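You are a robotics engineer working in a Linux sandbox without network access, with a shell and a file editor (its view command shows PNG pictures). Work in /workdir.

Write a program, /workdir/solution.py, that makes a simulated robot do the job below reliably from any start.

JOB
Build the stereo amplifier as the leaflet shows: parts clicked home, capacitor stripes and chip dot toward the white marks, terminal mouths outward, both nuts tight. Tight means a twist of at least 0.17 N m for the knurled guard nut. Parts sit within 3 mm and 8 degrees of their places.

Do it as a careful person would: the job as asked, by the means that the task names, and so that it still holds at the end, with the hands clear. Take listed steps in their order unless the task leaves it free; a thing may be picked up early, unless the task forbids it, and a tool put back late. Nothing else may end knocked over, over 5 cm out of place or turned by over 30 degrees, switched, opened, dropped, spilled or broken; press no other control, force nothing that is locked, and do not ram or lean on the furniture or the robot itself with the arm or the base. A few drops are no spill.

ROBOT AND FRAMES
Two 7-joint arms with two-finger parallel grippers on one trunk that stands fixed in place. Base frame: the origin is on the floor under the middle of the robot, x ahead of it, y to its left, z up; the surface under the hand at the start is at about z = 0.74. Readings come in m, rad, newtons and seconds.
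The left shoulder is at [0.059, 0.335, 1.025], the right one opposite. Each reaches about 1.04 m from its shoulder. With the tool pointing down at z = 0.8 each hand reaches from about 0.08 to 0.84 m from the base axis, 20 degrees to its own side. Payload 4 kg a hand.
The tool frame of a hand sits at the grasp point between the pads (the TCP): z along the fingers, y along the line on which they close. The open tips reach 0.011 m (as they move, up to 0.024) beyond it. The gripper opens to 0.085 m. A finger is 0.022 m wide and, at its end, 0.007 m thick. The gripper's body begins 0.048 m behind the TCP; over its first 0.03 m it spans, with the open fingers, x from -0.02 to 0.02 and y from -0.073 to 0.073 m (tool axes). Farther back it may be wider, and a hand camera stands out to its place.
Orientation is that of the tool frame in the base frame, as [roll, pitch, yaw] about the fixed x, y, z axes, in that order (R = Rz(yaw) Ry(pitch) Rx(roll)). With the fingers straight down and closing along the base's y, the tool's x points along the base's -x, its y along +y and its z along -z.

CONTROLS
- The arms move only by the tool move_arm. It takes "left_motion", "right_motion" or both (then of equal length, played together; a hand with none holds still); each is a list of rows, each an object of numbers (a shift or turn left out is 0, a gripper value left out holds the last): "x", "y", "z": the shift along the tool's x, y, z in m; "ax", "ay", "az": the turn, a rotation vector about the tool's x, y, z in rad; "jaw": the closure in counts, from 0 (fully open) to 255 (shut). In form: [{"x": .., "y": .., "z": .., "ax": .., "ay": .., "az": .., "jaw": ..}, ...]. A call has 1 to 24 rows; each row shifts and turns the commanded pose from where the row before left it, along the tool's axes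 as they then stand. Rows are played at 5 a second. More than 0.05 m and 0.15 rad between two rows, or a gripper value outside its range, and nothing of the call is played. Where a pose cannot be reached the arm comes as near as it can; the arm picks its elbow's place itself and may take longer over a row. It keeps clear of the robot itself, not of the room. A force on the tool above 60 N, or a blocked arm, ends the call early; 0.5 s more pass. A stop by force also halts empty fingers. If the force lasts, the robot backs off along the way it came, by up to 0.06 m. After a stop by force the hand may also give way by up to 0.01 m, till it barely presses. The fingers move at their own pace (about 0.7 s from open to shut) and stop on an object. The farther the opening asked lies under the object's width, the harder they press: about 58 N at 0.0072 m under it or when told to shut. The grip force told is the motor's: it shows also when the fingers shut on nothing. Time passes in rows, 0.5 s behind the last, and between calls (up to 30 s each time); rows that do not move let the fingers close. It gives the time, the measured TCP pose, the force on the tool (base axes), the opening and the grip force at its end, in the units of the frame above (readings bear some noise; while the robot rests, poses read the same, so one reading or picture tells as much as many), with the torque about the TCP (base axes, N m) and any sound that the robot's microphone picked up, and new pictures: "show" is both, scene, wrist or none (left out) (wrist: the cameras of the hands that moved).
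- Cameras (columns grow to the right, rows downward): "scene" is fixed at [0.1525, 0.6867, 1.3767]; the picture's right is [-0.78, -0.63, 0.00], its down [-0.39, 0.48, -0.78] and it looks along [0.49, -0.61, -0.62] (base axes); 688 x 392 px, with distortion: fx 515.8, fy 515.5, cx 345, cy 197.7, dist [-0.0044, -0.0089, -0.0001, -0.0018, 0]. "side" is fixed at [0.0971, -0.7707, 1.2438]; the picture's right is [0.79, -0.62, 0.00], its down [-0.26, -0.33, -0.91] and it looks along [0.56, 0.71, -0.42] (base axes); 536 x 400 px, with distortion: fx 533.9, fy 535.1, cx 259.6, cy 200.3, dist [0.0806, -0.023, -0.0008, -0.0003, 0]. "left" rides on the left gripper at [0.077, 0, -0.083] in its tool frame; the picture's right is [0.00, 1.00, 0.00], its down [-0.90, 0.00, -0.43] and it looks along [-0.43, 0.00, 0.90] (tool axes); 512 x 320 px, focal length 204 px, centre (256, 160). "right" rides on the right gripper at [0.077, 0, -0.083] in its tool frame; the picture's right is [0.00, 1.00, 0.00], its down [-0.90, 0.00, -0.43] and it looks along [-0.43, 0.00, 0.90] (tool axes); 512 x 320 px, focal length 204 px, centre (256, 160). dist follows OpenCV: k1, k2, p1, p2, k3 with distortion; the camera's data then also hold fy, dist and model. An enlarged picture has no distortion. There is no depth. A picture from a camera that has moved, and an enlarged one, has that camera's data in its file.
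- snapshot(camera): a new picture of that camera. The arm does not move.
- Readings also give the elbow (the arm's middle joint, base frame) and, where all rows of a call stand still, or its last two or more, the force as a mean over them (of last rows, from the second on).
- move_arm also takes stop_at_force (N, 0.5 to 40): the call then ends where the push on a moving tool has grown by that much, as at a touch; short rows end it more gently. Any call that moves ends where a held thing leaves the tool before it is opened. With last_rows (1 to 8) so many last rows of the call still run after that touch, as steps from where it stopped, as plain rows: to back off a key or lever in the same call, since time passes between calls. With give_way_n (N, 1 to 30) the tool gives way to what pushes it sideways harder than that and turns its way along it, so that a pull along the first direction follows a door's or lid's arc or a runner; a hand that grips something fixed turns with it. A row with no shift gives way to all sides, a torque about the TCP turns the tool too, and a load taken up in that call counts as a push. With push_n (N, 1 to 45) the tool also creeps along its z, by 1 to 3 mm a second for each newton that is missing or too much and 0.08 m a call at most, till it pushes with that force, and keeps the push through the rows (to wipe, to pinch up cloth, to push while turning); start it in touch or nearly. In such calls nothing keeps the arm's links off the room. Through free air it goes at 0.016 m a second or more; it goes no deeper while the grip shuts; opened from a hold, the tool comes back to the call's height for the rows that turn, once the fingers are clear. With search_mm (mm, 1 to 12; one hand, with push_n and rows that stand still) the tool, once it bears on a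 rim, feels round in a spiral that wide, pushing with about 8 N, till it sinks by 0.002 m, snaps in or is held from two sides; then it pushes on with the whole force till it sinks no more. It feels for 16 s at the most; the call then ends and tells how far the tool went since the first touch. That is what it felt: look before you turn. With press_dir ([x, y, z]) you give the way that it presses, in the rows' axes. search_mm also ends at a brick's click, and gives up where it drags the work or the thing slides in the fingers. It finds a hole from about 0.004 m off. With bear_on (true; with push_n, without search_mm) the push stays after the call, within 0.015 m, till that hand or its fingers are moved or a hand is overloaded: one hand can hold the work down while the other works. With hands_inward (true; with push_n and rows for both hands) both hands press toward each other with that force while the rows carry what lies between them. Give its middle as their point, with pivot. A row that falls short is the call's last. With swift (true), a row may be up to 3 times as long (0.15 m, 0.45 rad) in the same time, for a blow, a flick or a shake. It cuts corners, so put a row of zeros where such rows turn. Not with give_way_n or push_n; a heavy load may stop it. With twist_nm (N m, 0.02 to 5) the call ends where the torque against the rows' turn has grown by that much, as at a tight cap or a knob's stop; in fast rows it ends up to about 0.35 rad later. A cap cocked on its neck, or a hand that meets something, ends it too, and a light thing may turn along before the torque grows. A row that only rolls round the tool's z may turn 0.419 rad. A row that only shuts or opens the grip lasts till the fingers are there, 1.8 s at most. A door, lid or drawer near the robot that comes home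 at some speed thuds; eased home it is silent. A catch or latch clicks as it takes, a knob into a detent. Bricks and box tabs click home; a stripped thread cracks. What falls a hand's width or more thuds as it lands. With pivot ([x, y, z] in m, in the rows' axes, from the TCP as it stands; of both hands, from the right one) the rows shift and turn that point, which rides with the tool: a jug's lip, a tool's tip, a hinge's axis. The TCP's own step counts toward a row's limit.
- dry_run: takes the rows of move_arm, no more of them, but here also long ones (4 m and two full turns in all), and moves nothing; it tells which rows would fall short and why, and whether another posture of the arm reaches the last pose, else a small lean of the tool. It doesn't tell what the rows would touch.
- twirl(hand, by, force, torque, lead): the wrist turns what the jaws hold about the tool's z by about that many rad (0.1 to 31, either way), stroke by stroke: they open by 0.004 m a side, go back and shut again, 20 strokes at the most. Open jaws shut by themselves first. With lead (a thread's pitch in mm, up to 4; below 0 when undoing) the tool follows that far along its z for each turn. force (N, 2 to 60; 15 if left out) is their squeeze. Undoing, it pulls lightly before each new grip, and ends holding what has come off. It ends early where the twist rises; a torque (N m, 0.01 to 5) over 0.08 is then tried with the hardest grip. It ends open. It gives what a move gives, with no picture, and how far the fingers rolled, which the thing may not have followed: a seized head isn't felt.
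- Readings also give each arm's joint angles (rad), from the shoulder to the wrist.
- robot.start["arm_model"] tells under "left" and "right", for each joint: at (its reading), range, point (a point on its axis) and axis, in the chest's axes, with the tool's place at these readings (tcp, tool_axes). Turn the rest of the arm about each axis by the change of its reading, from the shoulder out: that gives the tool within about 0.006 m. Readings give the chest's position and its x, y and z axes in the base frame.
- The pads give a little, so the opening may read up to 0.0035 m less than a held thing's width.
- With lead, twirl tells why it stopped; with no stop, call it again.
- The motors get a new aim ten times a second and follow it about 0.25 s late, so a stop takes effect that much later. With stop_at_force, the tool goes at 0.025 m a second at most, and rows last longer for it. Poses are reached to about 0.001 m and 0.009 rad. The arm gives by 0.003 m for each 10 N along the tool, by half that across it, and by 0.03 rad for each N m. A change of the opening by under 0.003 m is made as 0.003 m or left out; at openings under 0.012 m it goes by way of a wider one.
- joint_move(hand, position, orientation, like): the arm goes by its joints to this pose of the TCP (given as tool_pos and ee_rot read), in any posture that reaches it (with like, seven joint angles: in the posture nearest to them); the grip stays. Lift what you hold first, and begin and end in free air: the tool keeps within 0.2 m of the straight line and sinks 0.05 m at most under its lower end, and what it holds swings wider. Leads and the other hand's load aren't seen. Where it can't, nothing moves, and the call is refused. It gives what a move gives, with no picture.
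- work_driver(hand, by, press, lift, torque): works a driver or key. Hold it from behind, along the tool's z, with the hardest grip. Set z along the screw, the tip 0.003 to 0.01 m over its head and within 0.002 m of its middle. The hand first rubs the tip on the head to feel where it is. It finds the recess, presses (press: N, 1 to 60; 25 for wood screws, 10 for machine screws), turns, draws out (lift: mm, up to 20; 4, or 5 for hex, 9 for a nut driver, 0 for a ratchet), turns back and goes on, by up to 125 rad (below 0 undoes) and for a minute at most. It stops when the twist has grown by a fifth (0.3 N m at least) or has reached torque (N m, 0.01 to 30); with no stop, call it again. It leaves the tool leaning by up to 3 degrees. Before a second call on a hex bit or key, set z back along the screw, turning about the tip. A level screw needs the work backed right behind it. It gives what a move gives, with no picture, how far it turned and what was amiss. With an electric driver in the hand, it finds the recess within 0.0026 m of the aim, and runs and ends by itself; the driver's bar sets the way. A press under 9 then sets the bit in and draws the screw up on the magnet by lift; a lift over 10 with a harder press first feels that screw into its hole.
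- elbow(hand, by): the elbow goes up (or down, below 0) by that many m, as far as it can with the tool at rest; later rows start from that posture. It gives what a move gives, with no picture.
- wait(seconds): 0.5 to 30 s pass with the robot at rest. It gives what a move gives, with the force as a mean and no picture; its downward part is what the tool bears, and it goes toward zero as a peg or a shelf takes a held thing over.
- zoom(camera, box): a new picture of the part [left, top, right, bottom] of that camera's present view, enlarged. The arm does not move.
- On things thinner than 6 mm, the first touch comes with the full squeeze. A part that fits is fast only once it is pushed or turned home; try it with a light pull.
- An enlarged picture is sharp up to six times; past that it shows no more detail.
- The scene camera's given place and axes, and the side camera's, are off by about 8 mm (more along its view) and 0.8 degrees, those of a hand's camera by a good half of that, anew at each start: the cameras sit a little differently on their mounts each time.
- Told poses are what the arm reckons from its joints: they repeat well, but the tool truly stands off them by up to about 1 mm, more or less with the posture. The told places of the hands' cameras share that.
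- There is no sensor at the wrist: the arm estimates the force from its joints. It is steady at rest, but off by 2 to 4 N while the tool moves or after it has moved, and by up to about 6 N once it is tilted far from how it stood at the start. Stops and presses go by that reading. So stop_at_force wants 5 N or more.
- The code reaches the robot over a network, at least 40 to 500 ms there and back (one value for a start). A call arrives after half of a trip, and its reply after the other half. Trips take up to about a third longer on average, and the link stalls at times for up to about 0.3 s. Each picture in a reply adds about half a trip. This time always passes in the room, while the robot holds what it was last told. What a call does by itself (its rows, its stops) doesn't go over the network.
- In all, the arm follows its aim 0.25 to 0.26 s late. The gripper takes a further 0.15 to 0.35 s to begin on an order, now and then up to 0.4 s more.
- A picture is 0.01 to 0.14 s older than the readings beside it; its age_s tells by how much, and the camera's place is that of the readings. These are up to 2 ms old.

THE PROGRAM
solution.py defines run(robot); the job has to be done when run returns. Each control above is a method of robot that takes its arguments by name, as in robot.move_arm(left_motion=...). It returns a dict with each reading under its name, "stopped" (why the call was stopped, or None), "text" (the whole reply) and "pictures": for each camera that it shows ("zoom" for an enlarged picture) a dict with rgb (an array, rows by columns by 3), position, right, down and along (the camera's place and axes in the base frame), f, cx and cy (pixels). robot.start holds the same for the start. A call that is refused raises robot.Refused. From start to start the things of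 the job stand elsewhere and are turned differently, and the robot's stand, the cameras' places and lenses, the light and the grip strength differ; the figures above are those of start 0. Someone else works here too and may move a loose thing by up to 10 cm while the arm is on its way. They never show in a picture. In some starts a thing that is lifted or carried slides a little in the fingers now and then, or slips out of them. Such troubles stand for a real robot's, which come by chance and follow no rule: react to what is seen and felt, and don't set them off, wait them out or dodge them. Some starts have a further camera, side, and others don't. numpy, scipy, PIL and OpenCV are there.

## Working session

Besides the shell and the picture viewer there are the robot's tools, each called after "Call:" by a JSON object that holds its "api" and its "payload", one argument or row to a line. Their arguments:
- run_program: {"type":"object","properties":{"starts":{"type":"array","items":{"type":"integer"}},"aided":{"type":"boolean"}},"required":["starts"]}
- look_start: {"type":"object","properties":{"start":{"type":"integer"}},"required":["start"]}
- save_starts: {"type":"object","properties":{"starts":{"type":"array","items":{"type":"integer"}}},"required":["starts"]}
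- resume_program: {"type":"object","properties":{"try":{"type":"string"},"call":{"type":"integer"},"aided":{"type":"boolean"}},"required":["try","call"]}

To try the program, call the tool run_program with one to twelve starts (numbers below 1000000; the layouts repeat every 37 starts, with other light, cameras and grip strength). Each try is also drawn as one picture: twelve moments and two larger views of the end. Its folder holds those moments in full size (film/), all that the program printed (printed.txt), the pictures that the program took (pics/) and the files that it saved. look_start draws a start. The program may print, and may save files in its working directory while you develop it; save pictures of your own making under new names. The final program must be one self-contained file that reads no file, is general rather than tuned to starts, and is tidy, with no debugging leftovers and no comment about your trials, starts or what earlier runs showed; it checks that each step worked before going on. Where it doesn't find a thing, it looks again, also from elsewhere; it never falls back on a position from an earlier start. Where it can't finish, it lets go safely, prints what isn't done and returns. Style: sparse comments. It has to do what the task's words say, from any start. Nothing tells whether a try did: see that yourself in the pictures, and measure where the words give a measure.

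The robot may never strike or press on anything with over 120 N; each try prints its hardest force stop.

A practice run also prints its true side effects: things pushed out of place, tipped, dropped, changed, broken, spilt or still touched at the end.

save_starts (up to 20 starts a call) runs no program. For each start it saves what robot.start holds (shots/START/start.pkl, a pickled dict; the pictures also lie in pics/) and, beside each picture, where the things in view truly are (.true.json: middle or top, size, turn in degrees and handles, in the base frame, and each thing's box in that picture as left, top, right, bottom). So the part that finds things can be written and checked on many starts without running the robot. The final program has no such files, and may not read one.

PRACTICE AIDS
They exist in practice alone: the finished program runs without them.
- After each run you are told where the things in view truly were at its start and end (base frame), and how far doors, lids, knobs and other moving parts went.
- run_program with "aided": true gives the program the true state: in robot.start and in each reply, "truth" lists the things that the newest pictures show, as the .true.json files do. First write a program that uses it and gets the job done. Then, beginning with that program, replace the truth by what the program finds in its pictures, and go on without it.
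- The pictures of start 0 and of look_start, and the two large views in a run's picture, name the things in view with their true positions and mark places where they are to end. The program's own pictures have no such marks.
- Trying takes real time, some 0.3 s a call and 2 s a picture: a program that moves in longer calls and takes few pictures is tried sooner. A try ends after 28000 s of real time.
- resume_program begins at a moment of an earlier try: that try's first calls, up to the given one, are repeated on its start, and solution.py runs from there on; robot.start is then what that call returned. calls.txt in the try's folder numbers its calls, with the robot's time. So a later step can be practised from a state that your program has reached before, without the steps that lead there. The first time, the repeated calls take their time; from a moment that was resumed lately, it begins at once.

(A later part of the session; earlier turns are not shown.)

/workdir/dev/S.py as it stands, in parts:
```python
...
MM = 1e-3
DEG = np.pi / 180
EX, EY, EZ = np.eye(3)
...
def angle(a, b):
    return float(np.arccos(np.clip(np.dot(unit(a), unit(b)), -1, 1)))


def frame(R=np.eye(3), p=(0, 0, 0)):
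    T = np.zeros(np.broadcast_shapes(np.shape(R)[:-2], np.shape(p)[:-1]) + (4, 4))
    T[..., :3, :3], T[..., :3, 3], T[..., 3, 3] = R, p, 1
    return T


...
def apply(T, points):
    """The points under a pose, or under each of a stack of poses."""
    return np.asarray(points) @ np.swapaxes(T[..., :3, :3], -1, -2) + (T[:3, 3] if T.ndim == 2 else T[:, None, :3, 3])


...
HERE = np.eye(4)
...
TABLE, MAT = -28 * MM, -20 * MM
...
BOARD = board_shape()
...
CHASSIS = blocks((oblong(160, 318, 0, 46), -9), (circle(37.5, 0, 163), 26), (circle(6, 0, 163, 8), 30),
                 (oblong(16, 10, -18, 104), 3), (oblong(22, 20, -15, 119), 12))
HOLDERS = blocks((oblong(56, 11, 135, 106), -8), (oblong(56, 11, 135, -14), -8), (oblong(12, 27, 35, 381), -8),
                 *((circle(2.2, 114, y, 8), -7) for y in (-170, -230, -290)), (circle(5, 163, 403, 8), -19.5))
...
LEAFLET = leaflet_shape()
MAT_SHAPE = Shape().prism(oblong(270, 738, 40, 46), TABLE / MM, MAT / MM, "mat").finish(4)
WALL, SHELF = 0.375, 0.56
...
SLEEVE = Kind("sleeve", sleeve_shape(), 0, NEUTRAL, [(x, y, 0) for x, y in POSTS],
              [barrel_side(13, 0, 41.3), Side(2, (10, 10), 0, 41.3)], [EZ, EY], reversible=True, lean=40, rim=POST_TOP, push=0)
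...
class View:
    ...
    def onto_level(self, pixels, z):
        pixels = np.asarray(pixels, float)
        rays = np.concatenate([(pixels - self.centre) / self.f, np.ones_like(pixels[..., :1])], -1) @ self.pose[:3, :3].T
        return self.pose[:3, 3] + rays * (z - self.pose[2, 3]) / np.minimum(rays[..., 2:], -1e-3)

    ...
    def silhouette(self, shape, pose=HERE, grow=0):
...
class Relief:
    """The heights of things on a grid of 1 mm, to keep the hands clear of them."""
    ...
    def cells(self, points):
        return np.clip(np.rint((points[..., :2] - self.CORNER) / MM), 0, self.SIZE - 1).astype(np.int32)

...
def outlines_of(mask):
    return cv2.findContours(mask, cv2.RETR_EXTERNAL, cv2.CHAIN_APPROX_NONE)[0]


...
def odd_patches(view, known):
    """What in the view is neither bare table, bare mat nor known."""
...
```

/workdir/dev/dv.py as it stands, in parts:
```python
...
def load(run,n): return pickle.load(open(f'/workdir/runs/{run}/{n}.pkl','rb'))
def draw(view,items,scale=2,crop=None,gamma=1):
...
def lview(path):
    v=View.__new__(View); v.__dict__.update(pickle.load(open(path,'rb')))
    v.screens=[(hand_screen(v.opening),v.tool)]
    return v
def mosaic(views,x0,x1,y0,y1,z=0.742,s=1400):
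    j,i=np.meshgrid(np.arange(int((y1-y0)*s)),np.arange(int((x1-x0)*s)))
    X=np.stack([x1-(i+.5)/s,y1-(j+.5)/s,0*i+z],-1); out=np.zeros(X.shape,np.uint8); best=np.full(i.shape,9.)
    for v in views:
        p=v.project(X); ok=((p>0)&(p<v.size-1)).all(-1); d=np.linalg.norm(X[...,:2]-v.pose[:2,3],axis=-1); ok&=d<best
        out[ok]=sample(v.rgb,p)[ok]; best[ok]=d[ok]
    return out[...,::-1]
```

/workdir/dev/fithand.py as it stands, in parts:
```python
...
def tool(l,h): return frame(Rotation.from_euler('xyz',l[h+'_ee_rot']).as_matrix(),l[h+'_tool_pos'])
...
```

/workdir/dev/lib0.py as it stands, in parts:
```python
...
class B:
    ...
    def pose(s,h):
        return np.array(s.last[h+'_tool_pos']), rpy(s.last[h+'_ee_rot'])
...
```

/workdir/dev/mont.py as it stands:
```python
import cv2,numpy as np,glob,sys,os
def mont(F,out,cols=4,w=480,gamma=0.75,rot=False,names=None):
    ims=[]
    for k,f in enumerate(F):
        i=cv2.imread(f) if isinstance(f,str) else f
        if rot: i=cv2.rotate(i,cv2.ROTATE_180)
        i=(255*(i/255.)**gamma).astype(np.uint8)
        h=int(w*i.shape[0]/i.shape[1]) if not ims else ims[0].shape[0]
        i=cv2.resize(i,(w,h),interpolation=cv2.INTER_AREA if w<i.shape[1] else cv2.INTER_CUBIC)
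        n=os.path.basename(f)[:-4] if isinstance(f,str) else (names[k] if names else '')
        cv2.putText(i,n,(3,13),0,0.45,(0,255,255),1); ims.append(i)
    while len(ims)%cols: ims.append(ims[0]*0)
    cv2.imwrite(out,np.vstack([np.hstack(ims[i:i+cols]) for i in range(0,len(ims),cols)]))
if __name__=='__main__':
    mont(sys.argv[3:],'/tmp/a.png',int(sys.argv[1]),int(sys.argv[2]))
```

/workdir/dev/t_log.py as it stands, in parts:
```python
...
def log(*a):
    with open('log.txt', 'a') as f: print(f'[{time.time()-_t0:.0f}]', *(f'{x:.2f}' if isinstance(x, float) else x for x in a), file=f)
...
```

```bash
cd /workdir; grep -v feel runs/020_start39/log.txt | cut -c1-150 | sed -n 1,75p; grep -c exam runs/020_start39/log.txt; grep exam runs/020_start39/log.txt | grep -i relay | cut -c1-150 | head -20
```

```text
[17] cal left 0 0.78
[21] cal left 0 0.79
[25] cal left 90 0.75
[29] cal left 180 0.79
[29] mount 0.96 [-1.1  0.5  3.6  0.2  0.1 -0.2] board [-2.6 -5.1 -0.7 -0.1 -0.1  0. ] [ 0.1  0.4  0.1  0.  -0.   0.2 -0.1  0.4 -0.  -0.8 -0.7 -0.3  0.
[46] cal right 0 0.81
[51] cal right 0 0.81
[56] cal right 90 0.82
[61] cal right 180 0.82
[61] mount 0.97 [-0.3 -3.5 11.9 -0.  -0.6 -0.1] board [-3.2 -4.6 -1.4 -0.1 -0.1 -0.1] [ 0.5 -0.5  0.4 -0.5  0.9 -0.1  0.2 -0.5  0.1  1.5 -0.4  0.1 -0.
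[61] leaflet 0.95 [210.9  27.9 -25.5  -0.   -0.1   0.9]
[73] orange [135.8  47.8 -10. ] [ 48.4 220.9]
[82] plate 0.81 [134.9  46.6  -7.6   0.   -0.6  -0. ] ['plate_001', 'plate_002']
[82] search ['relay', 'fuse', 'chip', 'terminal', 'choke', 'capacitor', 'heat sink', 'sleeve', 'nut', 'volume knob', 'tone knob'] None
[86] sv [ 0.  -0.2 -0. ] 0.97 sv_001
[90] sv [-0.2 -0.1 -0. ] 0.85 sv_002
[94] sv [ 0.1 -0.4 -0. ] 0.75 sv_003
[98] sv [ 0.3 -0.3 -0. ] 0.40 sv_004
[102] sv [-0.  -0.5 -0. ] 0.23 sv_005
[106] sv [-0.2 -0.4 -0. ] 0.16 sv_006
[111] sv [-0.3 -0.  -0. ] 0.11 sv_007
[115] sv [ 0.2 -0.  -0. ] 0.11 sv_008
[119] sv [ 0.1  0.3 -0. ] 0.95 sv_009
[123] sv [-0.2  0.3 -0. ] 0.93 sv_010
[127] sv [-0.1  0.5 -0. ] 0.65 sv_011
[138] sv [ 0.2  0.5 -0. ] 0.36 sv_012
[144] sv [-0.3  0.2 -0. ] 0.24 sv_013
[149] sv [ 0.3  0.4 -0. ] 0.07 sv_014
[156] sv [ 0.   0.5 -0. ] 0.06 sv_015
[162] sv [ 0.1  0.2 -0. ] 0.03 sv_016
[168] exam [153.2 270.5 -16. ] close_001 choke 0.81 62.39 51.44
[178] exam [153.8 269.2 -12.2] close_002 choke 0.83 57.87 50.28
[184] exam [267.7 369.8 -16. ] close_003 capacitor 0.36 12.92 0.51
[200] exam [267.7 369.8 -16. ] close_004 capacitor 0.37 7.28 0.14
[222] exam [267.7 369.8 -16. ] close_005 capacitor 0.35 6.10 2.63
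[235] exam [ 49.7 477.7 -16. ] close_006 sleeve 0.63 9.07 9.07
[249] exam [ 49.7 477.7 -16. ] close_007 terminal 0.69 17.90 7.00
[277] exam [ 49.7 477.7 -16. ] close_008 terminal 0.69 12.15 4.89
[289] exam [ 20.3 441.2 -16. ] close_009 choke 0.82 59.70 15.52
[298] exam [ 14.9 439.8 -18.4] close_010 choke 0.82 59.69 9.44
[311] exam [ 15.  439.7 -17.8] close_011 choke 0.80 55.74 4.48
[320] exam [ 15.2 439.6 -18.1] close_012 choke 0.82 56.73 0.12
[327] exam [-35.  481.3 -16. ] close_013 sleeve 0.27 -12.91 -12.91
[339] exam [-35.  481.3 -16. ] close_014 chip 0.75 16.90 5.79
[359] exam [-35.  481.3 -16. ] close_015 chip 0.76 11.29 3.88
[370] exam [-62.8 406.5 -16. ] close_016 relay 0.04 -1.26 -1.26
[385] exam [-62.8 406.5 -16. ] close_017 capacitor 0.45 7.32 0.10
[407] exam [-62.8 406.5 -16. ] close_018 relay 0.41 5.60 0.66
[420] exam [-104.1  261.1  -16. ] close_019 fuse 0.79 53.37 41.55
[427] exam [-100.6  259.4  -20.9] close_020 fuse 0.79 53.99 53.99
[432] exam [-131.3  -67.   -16. ] close_021 chip 0.91 142.82 90.96
[439] exam [-130.9  -64.3  -22.5] close_022 chip 0.83 127.65 92.14
[444] exam [   7.  -165.9  -16. ] close_023 sleeve 0.55 24.05 18.42
[453] exam [   7.  -165.9  -16. ] close_024 sleeve 0.83 76.91 65.01
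[458] exam [ -86.3 -246.4  -16. ] close_025 tone knob 0.85 68.49 41.17
[466] exam [ -87.  -245.5  -11.5] close_026 tone knob 0.77 56.79 32.66
[471] exam [-149.7 -362.7  -16. ] close_027 sleeve 0.85 83.06 76.83
[480] exam [-155.1 -360.3   -6.1] close_028 sleeve 0.82 81.68 81.68
[485] exam [  39.6 -378.6  -16. ] close_029 terminal 0.94 125.38 88.00
[498] exam [  35.5 -378.5  -21.1] close_030 terminal 0.93 131.18 113.85
[503] exam [ 119.2 -379.9  -16. ] close_031 volume knob 0.76 85.50 55.50
[509] exam [ 115.8 -378.8  -19.7] close_032 volume knob 0.75 84.03 59.64
[509] UNWIND right [ 0.   1.1  0.9  0.9 -0.8  1.4 -0.7] -0.78
[520] unwound [-0.5  0.2 -0.7  1.7  0.1  1.3  1.4] 0.17 0.33
[526] exam [  57.8 -293.2  -16. ] close_033 nut 0.81 35.89 23.14
[532] exam [  58.1 -291.4  -12.7] close_034 nut 0.82 37.48 37.48
[538] exam [ 205.7 -244.8  -16. ] close_035 terminal 0.87 104.14 75.04
[545] exam [ 200.7 -245.4  -21.7] close_036 terminal 0.87 112.52 81.54
[551] exam [ 142.1 -124.6  -16. ] close_037 tone knob 0.89 72.64 42.69
[559] exam [ 140.4 -122.6  -11.8] close_038 tone knob 0.81 63.16 36.31
[563] exam [ 113.1 -169.3  -16. ] close_039 nut 0.83 41.94 27.07
[569] exam [ 110.3 -168.7  -13.7] close_040 nut 0.82 38.14 38.14
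[580] exam [-105.3  622.2  -16. ] close_041 relay 0.30 -8.61 -8.61
[595] exam [-105.3  622.2  -16. ] close_042 relay 0.59 2.99 0.01
[607] exam [-105.3  622.2  -16. ] close_043 relay 0.33 3.22 0.97
250
[370] exam [-62.8 406.5 -16. ] close_016 relay 0.04 -1.26 -1.26
[407] exam [-62.8 406.5 -16. ] close_018 relay 0.41 5.60 0.66
[580] exam [-105.3  622.2  -16. ] close_041 relay 0.30 -8.61 -8.61
[595] exam [-105.3  622.2  -16. ] close_042 relay 0.59 2.99 0.01
[607] exam [-105.3  622.2  -16. ] close_043 relay 0.33 3.22 0.97
[624] exam [ 46.7 533.9 -16. ] close_044 relay 0.27 10.31 5.28
[653] exam [ 46.7 533.9 -16. ] close_046 relay 0.27 3.39 0.02
[736] exam [ 16. 662. -16.] close_047 relay 0.32 -41.48 -41.48
[817] exam [ 16. 662. -16.] close_048 relay 0.41 -23.37 -23.37
[889] exam [  7.5 666.1 -16. ] close_049 relay 0.30 -80.15 -80.15
[958] exam [  7.5 666.1 -16. ] close_050 relay 0.36 -59.73 -59.73
[1278] exam [-65.5 405.6 -16. ] close_071 relay 0.46 10.05 0.01
[1294] exam [-65.5 405.6 -16. ] close_072 relay 0.43 6.06 0.08
[1300] exam [-36.4 481.4 -16. ] close_073 relay 0.21 1.38 0.09
[1309] exam [-36.4 481.4 -16. ] close_074 relay 0.71 12.47 0.02
[1323] exam [-36.4 481.4 -16. ] close_075 relay 0.71 8.31 0.01
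[1330] exam [ 41.9 477.4 -16. ] close_076 relay 0.18 0.39 0.39
[1338] exam [ 41.9 477.4 -16. ] close_077 relay 0.19 4.00 0.67
[1353] exam [ 41.9 477.4 -16. ] close_078 relay 0.43 5.43 3.21
[1360] exam [266.7 371.  -16. ] close_079 relay 0.15 -0.67 -0.67
```

```bash
cd /workdir/dev; cat > q.py <<'EOF'
from dv import *
from mont import mont
run='/workdir/runs/020_start39/'
T=[];N=[]
for n in ['close_%03d'%i for i in (3,4,6,7,9,10,13,14,16)]+['sv_009','sv_011','sv_015']:
    v=lview(run+n+'.pkl'); T.append(v.rgb[...,::-1]); N.append(n)
mont(T,'/tmp/a.png',3,400,1,names=N)
EOF
python3 q.py; cat ../src/f_survey.py
```

```text
# ---------------------------------------------------------------- finding the board and the loose things

def outlines_of(mask):
    return cv2.findContours(mask, cv2.RETR_EXTERNAL, cv2.CHAIN_APPROX_NONE)[0]


def oblong_patch(view, mask, level, size):
    """The pose and the sides' lengths of the patch in the mask that is nearest to an oblong of that size."""
    mask = cv2.morphologyEx(mask.astype(np.uint8), cv2.MORPH_OPEN, disc(1))
    found = [(HERE, np.zeros(2))]
    for outline in sorted(outlines_of(mask), key=cv2.contourArea)[-4:]:
        patch = cv2.drawContours(0 * mask, [outline], 0, 1, -1)
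        pixels = np.argwhere(cv2.morphologyEx(patch, cv2.MORPH_OPEN, disc(np.sqrt(patch.sum()) / 25)))[:, ::-1]
        if len(pixels) > 10:
            (x, y), sides, degrees = cv2.minAreaRect(view.onto_level(pixels, level)[:, :2].astype(np.float32))
            degrees += 90 * (sides[0] > sides[1])
            found.append((frame(spin(((degrees + 90) % 180 - 90) * DEG), [x, y, level]), np.sort(sides)))
    return min(found, key=lambda f: np.abs(np.log((f[1] / MM + 1) / size)).sum())


def blue_patch(view, level):
    r, g, b = np.moveaxis(cv2.GaussianBlur(view.rgb, (0, 0), 1) + 4.0, 2, 0)
    return oblong_patch(view, (b > 1.35 * r) & (b > 1.17 * g), level, BOARD_SIZE)


def orange_patch(view, level):
    stain = np.linalg.norm(tints(cv2.GaussianBlur(view.rgb, (0, 0), 1)) - PLATE.tint, axis=-1)
    return oblong_patch(view, stain < 0.4, level, (PLATE.shape.high - PLATE.shape.low)[:2] / MM)


def tints(colours):
    colours = np.log(colours + 6.0)
    return colours[..., ::2] - colours[..., 1:2]


def fit_board(view, guess):
    fits = []
    for shift in ((0, 0, 0), (3, 0, 0), (-3, 0, 0), (0, 3, 0), (0, -3, 0), (0, 0, 5), (0, 0, -5)):
        start = shifted(guess, np.array(shift) * MM)
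        rough = fit([view], BOARD_RIM, start, (6, 4, 2.5), (start, stiffness(5 * MM, 0.01)))
        fits.append(fit([view], BOARD, rough.pose, (2.5, 1.5, 1, 0.6)))
        if fits[-1].support > 0.7:
            break
    return max(fits, key=lambda f: f.support)


def fit_fingers(view, camera):
    """Where the camera sees its own hand."""
    pads, view.screens = pad_shape(view.opening), []
    starts = [view.tool @ frame(p=camera[:3, :3] @ shift * MM)
              for shift in itertools.product((-8, -4, 0, 4, 8), (-8, -4, 0, 4, 8), (-10, 0, 10))]
    best = max((fit([view], pads, T, (3, 2, 1), (T, stiffness(1, 0.002))) for T in starts), key=lambda f: f.support)
    return fit([view], pads, best.pose, (1, 0.6, 0.5), (best.pose, stiffness(1, 0.004)))


def solve_mount(sightings, finger_view, fingers, mount):
    """The camera's true place on its hand, and the board's pose, that explain all sightings."""
    def misses(x):
        X, board = nudged(mount, x[:6]), nudged(sightings[0][1].pose, x[6:])
        rows = [gap(board, view.told @ X @ inverse(view.pose) @ seen.pose) / np.repeat([0.5 * MM, 0.002], 3)
                for view, seen in sightings]
        hand = finger_view.told @ X @ inverse(finger_view.pose) @ fingers.pose
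        rows.append(gap(finger_view.tool, hand) / np.repeat([0.15 * MM, 0.01], 3))
        return np.concatenate(rows + [board[:2, 2] / 0.002])

    solved = least_squares(misses, np.zeros(12), x_scale=1e-3, loss="soft_l1")
    return nudged(mount, solved.x[:6]), nudged(sightings[0][1].pose, solved.x[6:]), solved.fun


def fit_plate(views):
    """The guard plate from two views, however it lies."""
    (low, other_low), (high, other_high) = ([orange_patch(view, level)[0] for view in views] for level in (0, 0.05))
    apart, rate = (low - other_low)[:2, 3], (high - other_high - low + other_low)[:2, 3]
    guess = orange_patch(views[0], np.clip(-0.05 * apart @ rate / (rate @ rate + 1e-9), TABLE, 0.05))[0]
    fits = []
    for along, pitch, roll in itertools.product((0, -10, 10), (0, -7, 7), (0, -15, 15)):
        start = guess @ frame(turn(np.array([pitch, roll, 0]) * DEG), np.array([0, along, -3]) * MM)
        fits.append(fit(views, PLATE.shape, start, (6, 4, 2.5, 1.5, 1, 0.7), slack=0.3 * MM))
        if fits[-1].support > 0.75:
            break
    return max(fits, key=lambda f: f.support)


def fit_leaflet(views):
    starts = [frame(p=[x, y, TABLE + 0.002]) for x in (0.198, 0.21) for y in np.arange(0.001, 0.1, 0.015)]
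    fits = [fit(views, LEAFLET, T, (10, 6, 4, 3), (T, stiffness([0.01, 0.01, 1e-4], [1e-4, 0.001, 0.01]))) for T in starts]
    return max(fits, key=lambda f: f.support)


Patch = namedtuple("Patch", "points width length cut tint")


def patches_of(view, odd, searched, stain, level):
    """The odd pixels as patches on a level, with their sizes in mm; small lumps are split off sprawling ones."""
    scale = view.scale(view.onto_level(view.size / 2, level)) * MM
    odd = cv2.morphologyEx((odd & searched).astype(np.uint8), cv2.MORPH_CLOSE, disc(5 * scale))
    border = cv2.erode(searched.astype(np.uint8), disc(2), borderValue=0) == 0
    outlines = list(outlines_of(odd))
    sprawling = [outline for outline in outlines if max(cv2.minAreaRect(outline)[1]) > 80 * scale]
    lumps = cv2.morphologyEx(cv2.drawContours(0 * odd, sprawling, -1, 1, -1), cv2.MORPH_OPEN, disc(5 * scale))
    for outline in outlines + [lump for lump in outlines_of(lumps) if max(cv2.minAreaRect(lump)[1]) < 80 * scale]:
        width, length = np.sort(cv2.minAreaRect(outline)[1]) / scale
        if width > 9:
            mask = cv2.drawContours(0 * odd, [cv2.convexHull(outline) if length < 80 else outline], 0, 1, -1) > 0
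            yield Patch(view.onto_level(view.pixels[mask], level), width, length, border[mask].any(), np.median(stain[mask]))


def changed_patches(view, before, board, known):
    """What on and about the chassis differs from a picture from the same place, and isn't known."""
    scale = view.scale(board[:3, 3]) * MM
    there = before.project(apply(inverse(board), view.onto_level(view.pixels, 0)))
    searched = ((there > 2) & (there < before.size - 3)).all(2)
    searched &= view.silhouette(CHASSIS, board, 15 * scale) | view.silhouette(HOLDERS, HERE, 15 * scale)
    for shape, pose in [*known, *view.screens]:
        searched &= ~view.silhouette(shape, pose, 2.5 * scale)
    new, old = (cv2.GaussianBlur(rgb.astype(np.float32), (0, 0), 0.8 * scale) + 8 for rgb in (view.rgb, sample(before.rgb, there)))
    old *= np.median(new / old, (0, 1))
    change = np.maximum(new / cv2.dilate(old, disc(1.5 * scale)), cv2.erode(old, disc(1.5 * scale)) / new).max(2)
    return patches_of(view, change > 1.16, searched, np.log(change), 0.006)


def odd_patches(view, known):
    """What in the view is neither bare table, bare mat nor known."""
    scale, pixels = view.scale(view.onto_level(view.size / 2, TABLE)) * MM, view.pixels
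    ground = view.onto_level(pixels, MAT)
    searched = (ground[..., 0] < WALL - 0.03) & (ground[..., 0] > -0.34) & (np.abs(ground[..., 1] - 0.04) < 0.72)
    for shape, pose in [*known, *view.screens]:
        searched &= ~view.silhouette(shape, pose, 4.5 * scale)
    beyond = (np.abs(ground - MAT_SHAPE.middle) - MAT_SHAPE.high + MAT_SHAPE.middle)[..., :2]
    inner, outer = beyond.max(2) < -0.007, ~view.silhouette(MAT_SHAPE, HERE, 5.5 * scale)
    image = cv2.GaussianBlur(view.rgb.astype(np.float32), (0, 0), 0.8 * scale) + 3
    light = image.mean(2)
    tint = np.log(image / light[..., None])
    sharp = light - cv2.GaussianBlur(light, (0, 0), 1.8 * scale)
    slopes = np.stack([cv2.Sobel(sharp, -1, dx, 1 - dx, scale=scale / 8) for dx in (1, 0)], -1)
    along_rim = unit(view.project(ground + np.eye(3)[beyond.argmin(2)] * MM) - pixels)
    slope = np.linalg.norm(slopes, axis=2)
    slope = np.where(inner | outer, slope, np.abs((slopes * along_rim).sum(2)) - 0.25 * cv2.dilate(slope, disc(3)))
    stain = np.zeros_like(light)
    for region in (searched & inner, searched & outer):
        if region.any():
            stain[region] = np.linalg.norm(tint[region] - np.median(tint[region], 0), axis=1)
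    odd = (stain > 0.12 + 5 / light) | (slope > 0.006 * light + 3 * np.median(slope))
    return patches_of(view, odd, searched, stain, MAT + 0.004)
```

View /tmp/a.png

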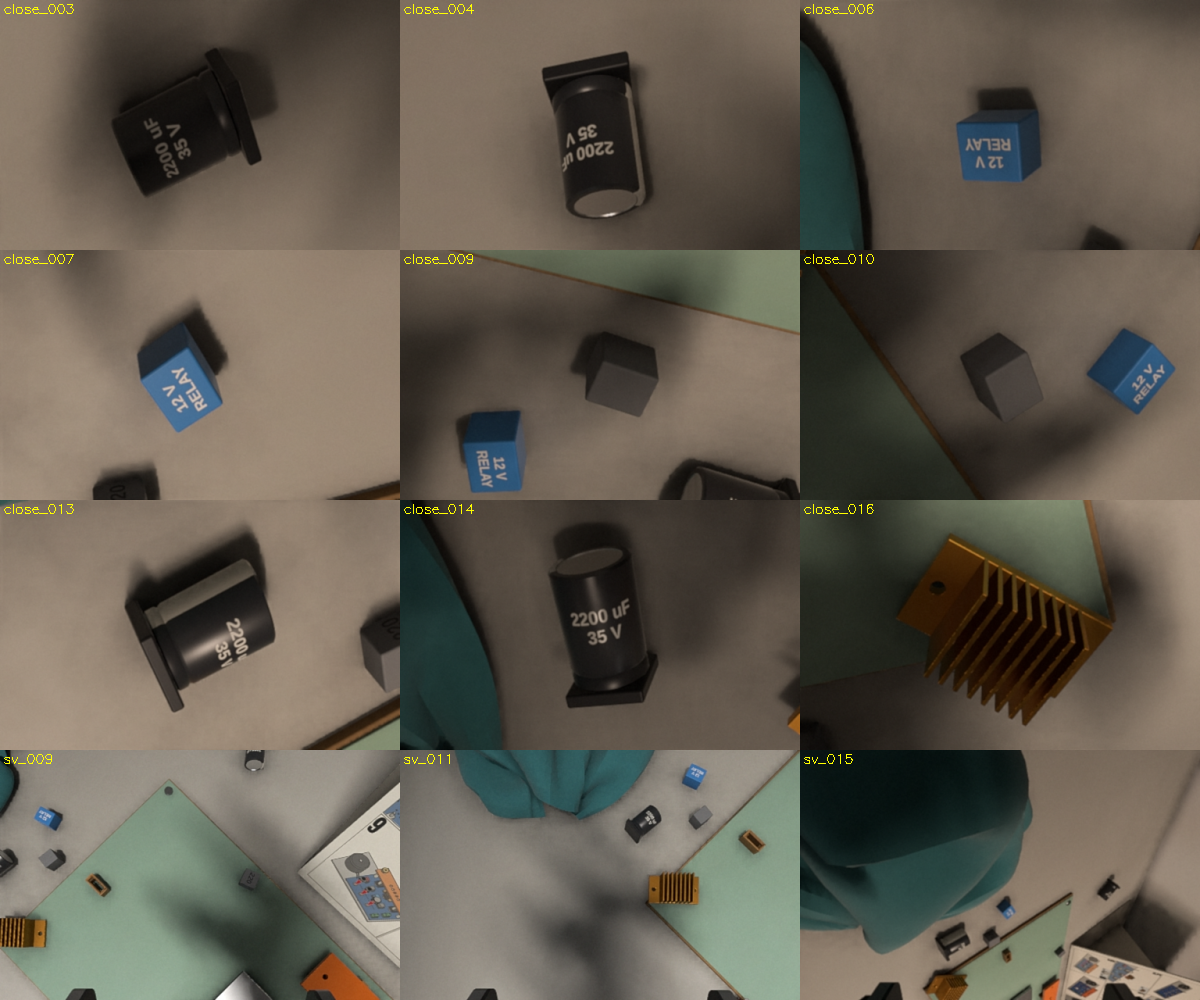

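```bash
cd /workdir/dev; cat rl.py; cat > q.py <<'EOF'
from dv import *
from mont import mont
run='/workdir/runs/020_start39/'
d=pickle.load(open(run+'p0.ck','rb'))
cl=np.unpackbits(d['clutter'])[:Relief.SIZE.prod()].reshape(Relief.SIZE)
V=[lview(p) for p in sorted(glob.glob(run+'sv_*.pkl'))]
im=mosaic(V[:16],-.4,.42,-.1,.85,-.025,900).copy()
j,i=np.meshgrid(np.arange(im.shape[1]),np.arange(im.shape[0]))
X=np.stack([.42-(i+.5)/900,.85-(j+.5)/900,0*i],-1); c=Relief().cells(X); m=cl[c[...,0],c[...,1]]
cv2.drawContours(im,outlines_of(m.astype(np.uint8)),-1,(0,0,255),1)
cv2.imwrite('/tmp/a.png',im)
known=[(HOLDERS,HERE),(CHASSIS,HERE),(BOARD,HERE),(LEAFLET,d['leaflet'])]
for k,v in enumerate(V[:16]):
    for p in odd_patches(v,known):
        s=p.points.mean(0)
        if p.width > 65 and p.tint > 0.3 or p.cut and abs(s[1] - 0.04) > 0.485 and p.length > 60: print(k+1,(s*1e3).round(),round(p.width),round(p.length),p.cut,round(float(p.tint),2),(p.points.min(0)*1e3).round(),(p.points.max(0)*1e3).round(), (v.pose[:3,3]*1e3).round(), round(angle(v.pose[:3,2],-EZ)/DEG))
EOF
python3 q.py
```

```text
"""rl.py RUN CKPT x0 x1 y0 y1: mosaic and relief"""
from dv import *
from mont import mont
import sys
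np.set_printoptions(precision=1,suppress=True,linewidth=200)
def world(run,ck):
    d=pickle.load(open(f'/workdir/runs/{run}/{ck}.ck','rb')); w=Assembly.__new__(Assembly); w.arms=[]
    for s in d['arms']:
        a=Arm.__new__(Arm); a.__dict__.update(s); w.arms.append(a)
    w.active=w.arms[HANDS.index(d['active'])]; w.leaflet=d['leaflet']; w.board=d['board']; w.bench=bare_bench(w.leaflet); w.wary=False
    w.cleared=np.zeros(Relief.SIZE,np.uint8); w.clutter=np.unpackbits(d['clutter'])[:Relief.SIZE.prod()].reshape(Relief.SIZE); w.note_clutter(NOTHING); w.things=[]; w.shunned=[]
    for s in d['things']:
        t=Thing(None); t.__dict__.update(s); t.kind=[k for k in KIT if k.name==s['kind']][0]; w.things.append(t)
    return w
if __name__=='__main__':
    run,ck=sys.argv[1:3]; x0,x1,y0,y1=map(float,sys.argv[3:7]); w=world(run,ck); s=600/(y1-y0)
    vs=[lview(f) for f in sorted(glob.glob(f'/workdir/runs/{run}/sv_*.pkl'))][:int(sys.argv[7]) if len(sys.argv)>7 else 16]
    im=mosaic(vs,x0,x1,y0,y1,MAT,s).copy(); j,i=np.meshgrid(np.arange(im.shape[1]),np.arange(im.shape[0])); X=np.stack([x1-(i+.5)/s,y1-(j+.5)/s],-1)
    mont([im,cv2.applyColorMap(np.clip((w.relief().height(X)-TABLE)*2000,0,255).astype(np.uint8),cv2.COLORMAP_JET)],'/tmp/a.png',2,600,.8)
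1 [-122. -468.  -16.] 39 68 True 0.83 [-160. -507.  -16.] [ -78. -441.  -16.] [  13. -228.  276.] 13
5 [-119. -526.  -16.] 143 146 True 0.85 [-196. -607.  -16.] [ -42. -452.  -16.] [ -49. -460.  277.] 12
6 [-129. -520.  -16.] 116 206 True 0.86 [-203. -614.  -16.] [ -54. -449.  -16.] [-198. -394.  275.] 13
9 [ 43. 539. -16.] 25 76 True 0.25 [  6. 512. -16.] [ 71. 573. -16.] [ 71. 261. 268.] 3
11 [-74. 589. -16.] 79 225 True 0.53 [-150.  517.  -16.] [ 37. 692. -16.] [-158.  422.  268.] 3
15 [ 72. 519. -16.] 219 490 True 0.35 [-179.  281.  -16.] [336. 650. -16.] [-72. 737. 174.] 58
15 [-39. 644. -16.] 148 211 True 0.35 [-92. 569. -16.] [ 43. 690. -16.] [-72. 737. 174.] 58
16 [136.  56. -16.] 70 110 True 1.38 [109.  -3. -16.] [173.  96. -16.] [ 89. 150. 283.] 11
```

View /tmp/a.png

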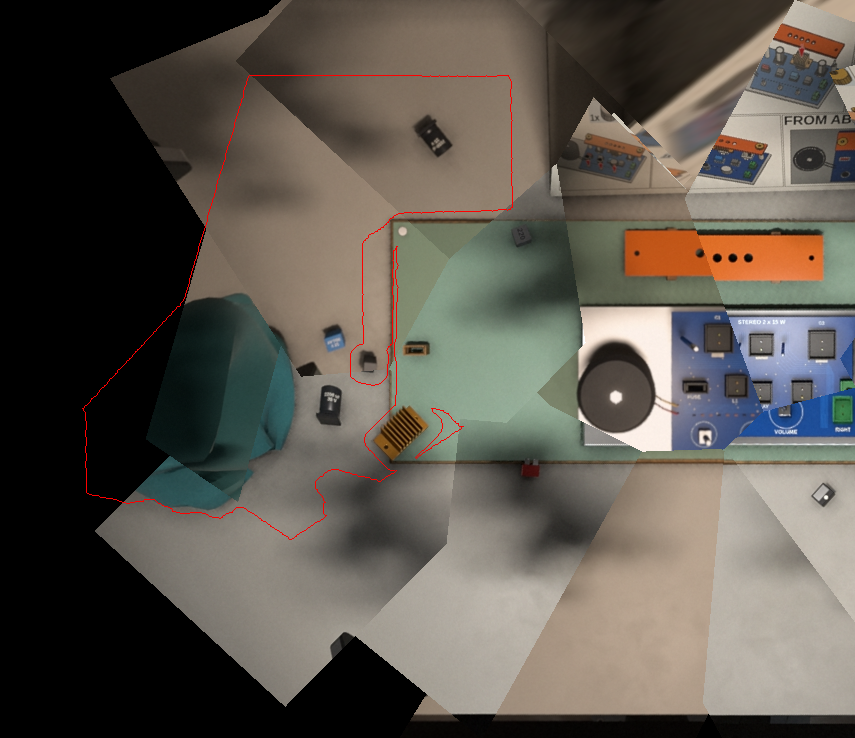

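```bash
cd /workdir/dev
cat > q.py <<'EOF'
from dv import *
from mont import mont
run='/workdir/runs/020_start5/'
T=[];N=[]
for n in ['hand_035','hand_036','hand_037','seated_006']:
    v=lview(run+n+'.pkl'); pose=v.tool@v.held if 'hand' in n else v.held
    c=apply(pose,SLEEVE.shape.middle)
    T.append(cv2.resize(draw(v,[],2,(c,.05),.7),(400,400),interpolation=cv2.INTER_AREA)); N.append(n)
for n in ['hand_036','hand_037']:
    v=lview(run+n+'.pkl'); pose=v.tool@v.held; c=apply(pose,SLEEVE.shape.middle)
    T.append(cv2.resize(draw(v,[(SLEEVE.shape,pose),(BOARD,HERE)],2,(c,.05),.7),(400,400),interpolation=cv2.INTER_AREA)); N.append(n)
mont(T,'/tmp/a.png',3,400,1,names=N)
EOF
python3 q.py; grep -n "search_mm" ../runs/020_start5/log.txt | cut -c1-520; grep -h "PLAN sleeve" ../runs/0{18,19,20}_*/log.txt | awk '{print $6,$7,$9}' | sort | uniq -c | sort -rn | head -20; grep -h "rim 59" ../runs/0{18,19,20}_*/log.txt | tr -d '[]' | awk '{print int($5/5)*5}' | sort -n | uniq -c
```

```text
84:[483]   push 10 {'search_mm': 3} [-1.1  2.3 33.9] F [0.6 0.5 8.1] the left tool went since the first touch: [-0.002, 0.0003, 0.0003] | stopped in row 6 (left hand): it sank and bears again, or is held from two sides; the commanded pose is now the measured one
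175:[900]   push 10 {'search_mm': 3} [  -0.2 -110.1   32.7] F [-0.2 -0.   9.9] the right tool went since the first touch: [-0.0019, -0.0008, -0.003] | stops so far: 1, the hardest at 60 N | stopped in row 6 (right hand): it sank and bears again, or is held from two sides; the commanded pose is now the measured one
445:[1970]   push 10 {'search_mm': 3} [ 36.3 -99.7  90. ] F [-1.9 -0.3  7. ] the right tool went since the first touch: [-0.0012, -0.0008, -0.0123] | stops so far: 2, the hardest at 60 N | stopped in row 6 (right hand): it sank and bears again, or is held from two sides; the commanded pose is now the measured one
458:[2025]   push 10 {'search_mm': 3} [  38.1 -102.6   78.7] F [ 2.4 -1.3  7.7] the right tool went since the first touch: [0.0049, -0.0025, -0.0129] | stops so far: 2, the hardest at 60 N | stopped in row 6 (right hand): it sank and bears again, or is held from two sides; the commanded pose is now the measured one
532:[2720]   push 10 {'search_mm': 3} [ 46.9 -97.8  77.6] F [ 0.3 -1.1  9.2] the right tool went since the first touch: [-0.0004, -0.0035, -0.0076] | stops so far: 2, the hardest at 60 N | stopped in row 6 (right hand): it sank and bears again, or is held from two sides; the commanded pose is now the measured one
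     41 0 0 True
     19 10 10 True
      5 20 20 True
      2 60 -30 True
      2 50 -40 True
      2 30 30 True
      1 56 -20 True
      1 20 20 False
      1 11 20 True
      1 -20 -20 False
      1 -10 -10 True
     55 0
      1 5
      1 40
      1 45
      1 50
     12 55
      2 60
```

View /tmp/a.png

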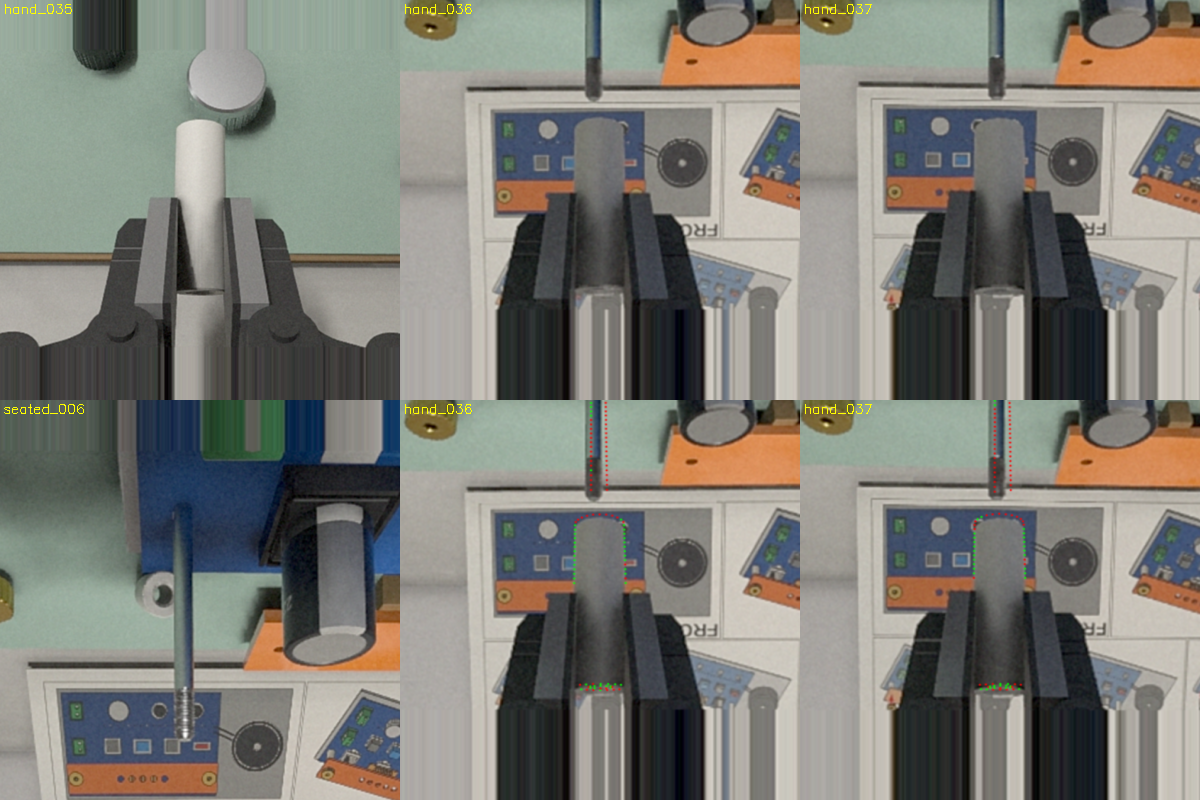

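```bash
cd /workdir/dev; cat > q.py <<'EOF'
import re,glob,collections
for f in sorted(glob.glob('/workdir/runs/0[12][0689]_*/log.txt')):
    if f[14:17] not in('016','018','019','020'): continue
    L=[l for l in open(f) if 'feel' not in l]; cur=None
    for l in L:
        m=re.search(r'PLAN (.*?) (left|right) (\S+) (\S+) \S+ (True|False)',l)
        if m or 'CKPT' in l:
            if cur and cur[0][0]=='sleeve' and cur[0][4]=='True' and (len(cur[1])>2 or abs(int(cur[0][3]))>15): print(f[14:-8],cur[0][1:4],' '.join(cur[1]))
            cur=[m.groups(),[]] if m else None
        elif cur:
            for k in('touch','searched'):
                if '] '+k in l: cur[1].append(k[0].upper()+re.sub(r'\s+',' ',re.findall(r'\[[^\]]*\]',l)[1]))
            if '] seated' in l: cur[1].append('I'+l.split()[3]+l.split()[-1][0])
            if 'TROUBLE' in l: cur[1].append('!'+l.split()[2])
print()
for f in sorted(glob.glob('/workdir/runs/0[12][0689]_*/log.txt')):
    if f[14:17] not in('016','018','019','020'): continue
    L=[l for l in open(f)]; kind=None
    for i,l in enumerate(L):
        m=re.search(r'PLAN (.*?) (left|right)',l)
        if m: kind=m[1]
        if '] seated' in l and not any('] seated' in x for x in L[i+1:i+5]) and (float(l.split()[3])<.68):
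            print(f[14:-8],kind,re.sub(r'\s+',' ',l[l.index('seated_'):]),'->',L[i+1][7:50].strip())
EOF
python3 q.py; grep -n -B14 -A6 -m1 "stops so far: 1" ../runs/020_start5/log.txt | cut -c1-330
```

```text
016_start18 ('right', '10', '10') T[-0.2 0.1 56.4] S[-4.7 -1.3 -2.5] I0.83T
016_start18 ('right', '10', '10') T[-0.5 0.4 54.1] S[-1.3 2. 43.8] I0.88T !Blocked
016_start24 ('right', '20', '20') T[-1.3 0.4 41.1] S[-2.8 0.1 40.3] I0.90T !Blocked
016_start24 ('right', '0', '0') T[ 0.2 0.1 57.4] S[-1.5 -1. -0.9] I0.88T
018_start10 ('right', '60', '-30') T[ 0.9 -0.7 0.5] I0.89T
018_start11 ('right', '20', '20') T[-0. 0.1 45.1] S[-2.1 0.5 -1.1] I0.92T
018_start14 ('right', '20', '20') T[ 1.5 -0.2 2.7] S[ 1.4 -0. 2.6] !Shifted
018_start2 ('right', '0', '0') T[ 0.4 -0.2 57.5] S[-0.7 -3.6 -1.3] I0.80T
018_start29 ('right', '20', '20') T[-0. 0.1 0.5] I0.90T
018_start3 ('right', '0', '0') T[ 0.4 0.2 58.3] S[-2.5 -2.3 -0.5] I0.80T
018_start4 ('right', '10', '10') T[-0.3 0.7 59.4] S[-1.8 -2.3 0.3] I0.84T
018_start4 ('right', '0', '0') T[ 0.4 0. 58.2] S[-0.8 -2.2 -0.7] I0.84T
018_start9 ('left', '11', '20') T[-0.6 -2.1 6.3] S[ 0.1 -2.4 -4. ] I0.91T
019_start16 ('right', '10', '10') T[-0.1 0.3 60.3] S[-1.8 -2. 2. ] I0.84T
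019_start16 ('right', '30', '30') T[ 0.5 -1.3 -3. ] I0.91T
019_start21 ('left', '20', '20') T[0.1 0.3 0.2] I0.94T
019_start21 ('right', '0', '0') T[-0. -0.5 57.1] S[-2. -2.5 -0.8] I0.79T
019_start26 ('right', '10', '10') T[ 0.9 0.2 58.6] S[-2.7 0.8 -0.7] I0.88T
019_start26 ('right', '20', '20') T[-0.4 0.5 -0.5] I0.95T
019_start27 ('left', '56', '-20') !Gone
019_start27 ('left', '60', '-30') T[0.3 0.2 0.7] I0.78T
019_start30 ('right', '0', '0') T[-0.8 -0.4 56.8] S[-3. -0.2 -0.6] I0.83T
020_start0 ('right', '0', '0') T[-0.1 -0.8 40.9] S[-0.9 -3.1 -1.4] I0.82T
020_start16 ('right', '10', '10') T[-0.5 -0.6 58.3] S[-3. -2.4 -0. ] I0.84T
020_start16 ('right', '30', '30') T[ 0. -1. -1.1] I0.90T
020_start34 ('left', '50', '-40') T[-0.3 0.6 59.7] S[ 0.7 2. 48.8] T[ 0.3 -0.1 59.6] S[ 0.6 0.7 46.5] T[-0. -1.1 0.4] I0.90T
020_start38 ('right', '0', '0') T[-0.2 0.3 56.2] S[-0.8 -5.8 16. ] I0.82T
020_start40 ('left', '10', '10') T[-0. -0.2 0.1] I0.84F I0.83T
020_start5 ('right', '50', '-40') T[-0.9 -0.2 58.5] S[-2.2 -0.7 46. ] T[ 2.3 -0.1 53.1] S[10. -2.5 35.2] I0.23F I0.45F
020_start8 ('right', '10', '10') T[ 0.6 0.5 60.6] S[-2.5 1.1 1.6] I0.89T

018_start29 fuse seated_003 0.59 20.40 [0.6 0.3 5.5] [-11.8 1.8 -0.7] True  -> UNWIND left [ 0.8  1.1  0.8  0.8 -0.7  1.5
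020_start0 capacitor seated_008 0.65 44.19 [-0.2 -0.4 1.4] [ 0.4 -0.7 1.2] True  -> feel 7.16 [0.3 1.3 2.3] True
020_start13 fuse seated_002 0.54 1.72 [-0.2 0.3 3.9] [14.2 3.1 0.2] True  -> NWIND left [ 1.5  1.   1.   2.1 -2.7  0.2 -
020_start5 sleeve seated_007 0.45 -4.62 [-5.3 -4.1 3.6] [ 8.6 21. 0. ] False  -> CKPT p12 time 1568.00 cpu 107.66 MB 238
109-[589]   push 11 {} [-21.4  84.4  34.7] F [-1.6 -0.6 10.1] 
110-[594]   push 2 {} [-21.1  84.4  34.9] F [ 0.6 -1.8  3.4] 
111-[594] pushed False [-0.1 -0.3  5.5]
112-[605] board 0.86 698 [ 0.2 -0.2  0.8] [0.  0.1 0. ] 0.00
113-[605] seated seated_001 0.36 -14.55 [ 0.6 -0.1  6.2] [-6.4  0.   2.9] True
114-[605] UNWIND left [0.6 0.5 0.3 2.3 2.6 0.3 0.1] -0.12
115-[617] unwound [-0.6  0.2 -0.8  1.7  0.2  1.3  1.4] 0.19 0.35
116-[623] board 0.88 616 [-0.3  0.   0.1] [-0.2 -0.1  0.1] 0.00
117-[623] seated seated_002 0.79 41.01 [ 0.5 -0.7  6.1] [-19.1   0.   -0.8] True
118-[634]    feel 11.82 [ 0.4 -0.9  1.5] True
119-[638]    feel 11.02 [ 0.6 -0.5  2.1] True
120-[638] press left [ 0.6 -1.   8. ]
121-[644]   push 20 {} [-0.8 79.6 48.2] F [-0.3 -3.5 15.3] 
122-[649]   push 33 {} [-1.1 77.9 45.6] F [-1.5 -6.5 30.1] 
123:[653] HEARD left heard: snap | stops so far: 1, the hardest at 60 N | stopped in row 3 (left hand): the force on the tool passed its limit at 60 N (the readings are from after the stop); the commanded pose is now the measured one
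124-[653]   push 45 {} [-1.  78.9 44.6] F [-2.5 -7.8 38.8] heard: snap | stops so far: 1, the hardest at 60 N | stopped in row 3 (left hand): the force on the tool passed its limit at 60 N (the readings are from after the stop); the commanded pose is now the measured one
125-[659]   push 2 {} [-1.  77.9 44.5] F [-0.1 -0.   1.9] stops so far: 1, the hardest at 60 N
126-[659] pressed True [-1.  -7.1  1.3]
127-[661] CKPT p2 time 545.90 cpu 32.94 MB 197
128-[667] == PLAN chip right -40 50 4.29 False [-114.6    2.8  -20. ] [-210.  -10.  -28.]
129-[686] sight sight_003 0.94 101.64 [ 1.5 -0.2  0.3] [ 0.5 -0.  -0.1]
```

```bash
cd /workdir/dev; cat > q.py <<'EOF'
from dv import *
import multiprocessing as mp
np.set_printoptions(precision=2,suppress=True,linewidth=200)
def one(p):
    view=lview(p)
    known=[(HOLDERS,HERE),(CHASSIS,HERE),(BOARD,HERE),(LEAFLET,frame(p=[0.205,0.046,TABLE]))]
    scale, pixels = view.scale(view.onto_level(view.size / 2, TABLE)) * MM, view.pixels
    ground = view.onto_level(pixels, MAT)
    searched = (ground[..., 0] < WALL - 0.03) & (ground[..., 0] > -0.34) & (np.abs(ground[..., 1] - 0.04) < 0.72)
    for shape, pose in [*known, *view.screens]:
        searched &= ~view.silhouette(shape, pose, 4.5 * scale)
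    outer=searched&~view.silhouette(MAT_SHAPE, HERE, 5.5 * scale)
    image = cv2.GaussianBlur(view.rgb.astype(np.float32), (0, 0), 0.8 * scale) + 3
    tint = np.log(image / image.mean(2)[..., None])[outer][::7]
    if len(tint)<10: return None
    old=np.median(tint,0)
    sat=np.linalg.norm(tint,axis=1)
    greyest=np.median(tint[sat<=np.percentile(sat,20)],0)
    new=np.median(tint[np.linalg.norm(tint-greyest,axis=1)<.2],0)
    return p[14:-4],angle(view.pose[:3,2],-EZ)/DEG,old,new,len(tint)
P=sorted(p for r in ['016','018','019','020'] for p in glob.glob(f'/workdir/runs/{r}_*/sv_0[012]*.pkl'))
with mp.Pool(2) as pool: R=[r for r in pool.map(one,P,8) if r]
t=np.array([r[1] for r in R]); print(len(R),np.histogram(t,[0,10,20,30,35,40,45,50,90])[0])
print('sat of old',np.percentile([np.linalg.norm(r[2]) for r in R],[50,90,99,100]))
for r in sorted(R,key=lambda r:-np.linalg.norm(r[2]-r[3]))[:16]: print(r[0],round(r[1]),r[2],r[3],r[4])
print([ (r[0],round(r[1])) for r in R if r[1]>40][:30])
EOF
time OMP_NUM_THREADS=1 python3 q.py
```

```text
863 [101 717  39   5   0   0   0   1]
sat of old [0.07 0.14 0.21 0.23]
020_start39/sv_015 58 [-0.16  0.1   0.04] [ 0.13  0.   -0.14] 16291
019_start21/sv_011 11 [ 0.09  0.03 -0.13] [ 0.1   0.02 -0.14] 17063
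018_start4/sv_010 11 [-0.01  0.03 -0.01] [-0.    0.02 -0.02] 17478
020_start0/sv_013 12 [ 0.04  0.03 -0.07] [ 0.04  0.03 -0.08] 18533
016_start7/sv_010 12 [-0.04  0.03  0.01] [-0.03  0.03  0.01] 17629
020_start36/sv_011 13 [-0.    0.02 -0.02] [ 0.    0.02 -0.02] 18512
016_start32/sv_010 11 [ 0.02  0.03 -0.04] [ 0.02  0.02 -0.05] 18935
019_start17/sv_015 12 [ 0.03  0.01 -0.04] [ 0.04  0.01 -0.05] 19537
018_start14/sv_011 13 [ 0.05  0.01 -0.06] [ 0.05  0.01 -0.06] 17772
016_start20/sv_011 11 [ 0.04  0.01 -0.05] [ 0.04  0.01 -0.05] 17141
020_start34/sv_005 13 [ 0.02  0.01 -0.03] [ 0.01  0.01 -0.03] 19422
019_start27/sv_019 11 [ 0.08  0.02 -0.1 ] [ 0.08  0.01 -0.11] 19611
020_start13/sv_015 11 [ 0.01 -0.   -0.01] [ 0.02 -0.01 -0.01] 19449
019_start31/sv_011 12 [ 0.06  0.   -0.06] [ 0.06  0.   -0.07] 18076
018_start13/sv_005 11 [ 0.03 -0.01 -0.02] [ 0.03 -0.01 -0.02] 19582
020_start16/sv_016 11 [ 0.03 -0.   -0.03] [ 0.04 -0.   -0.04] 19590
[('020_start39/sv_015', 58)]
real	0m11.590s
user	0m15.605s
sys	0m4.563s
```

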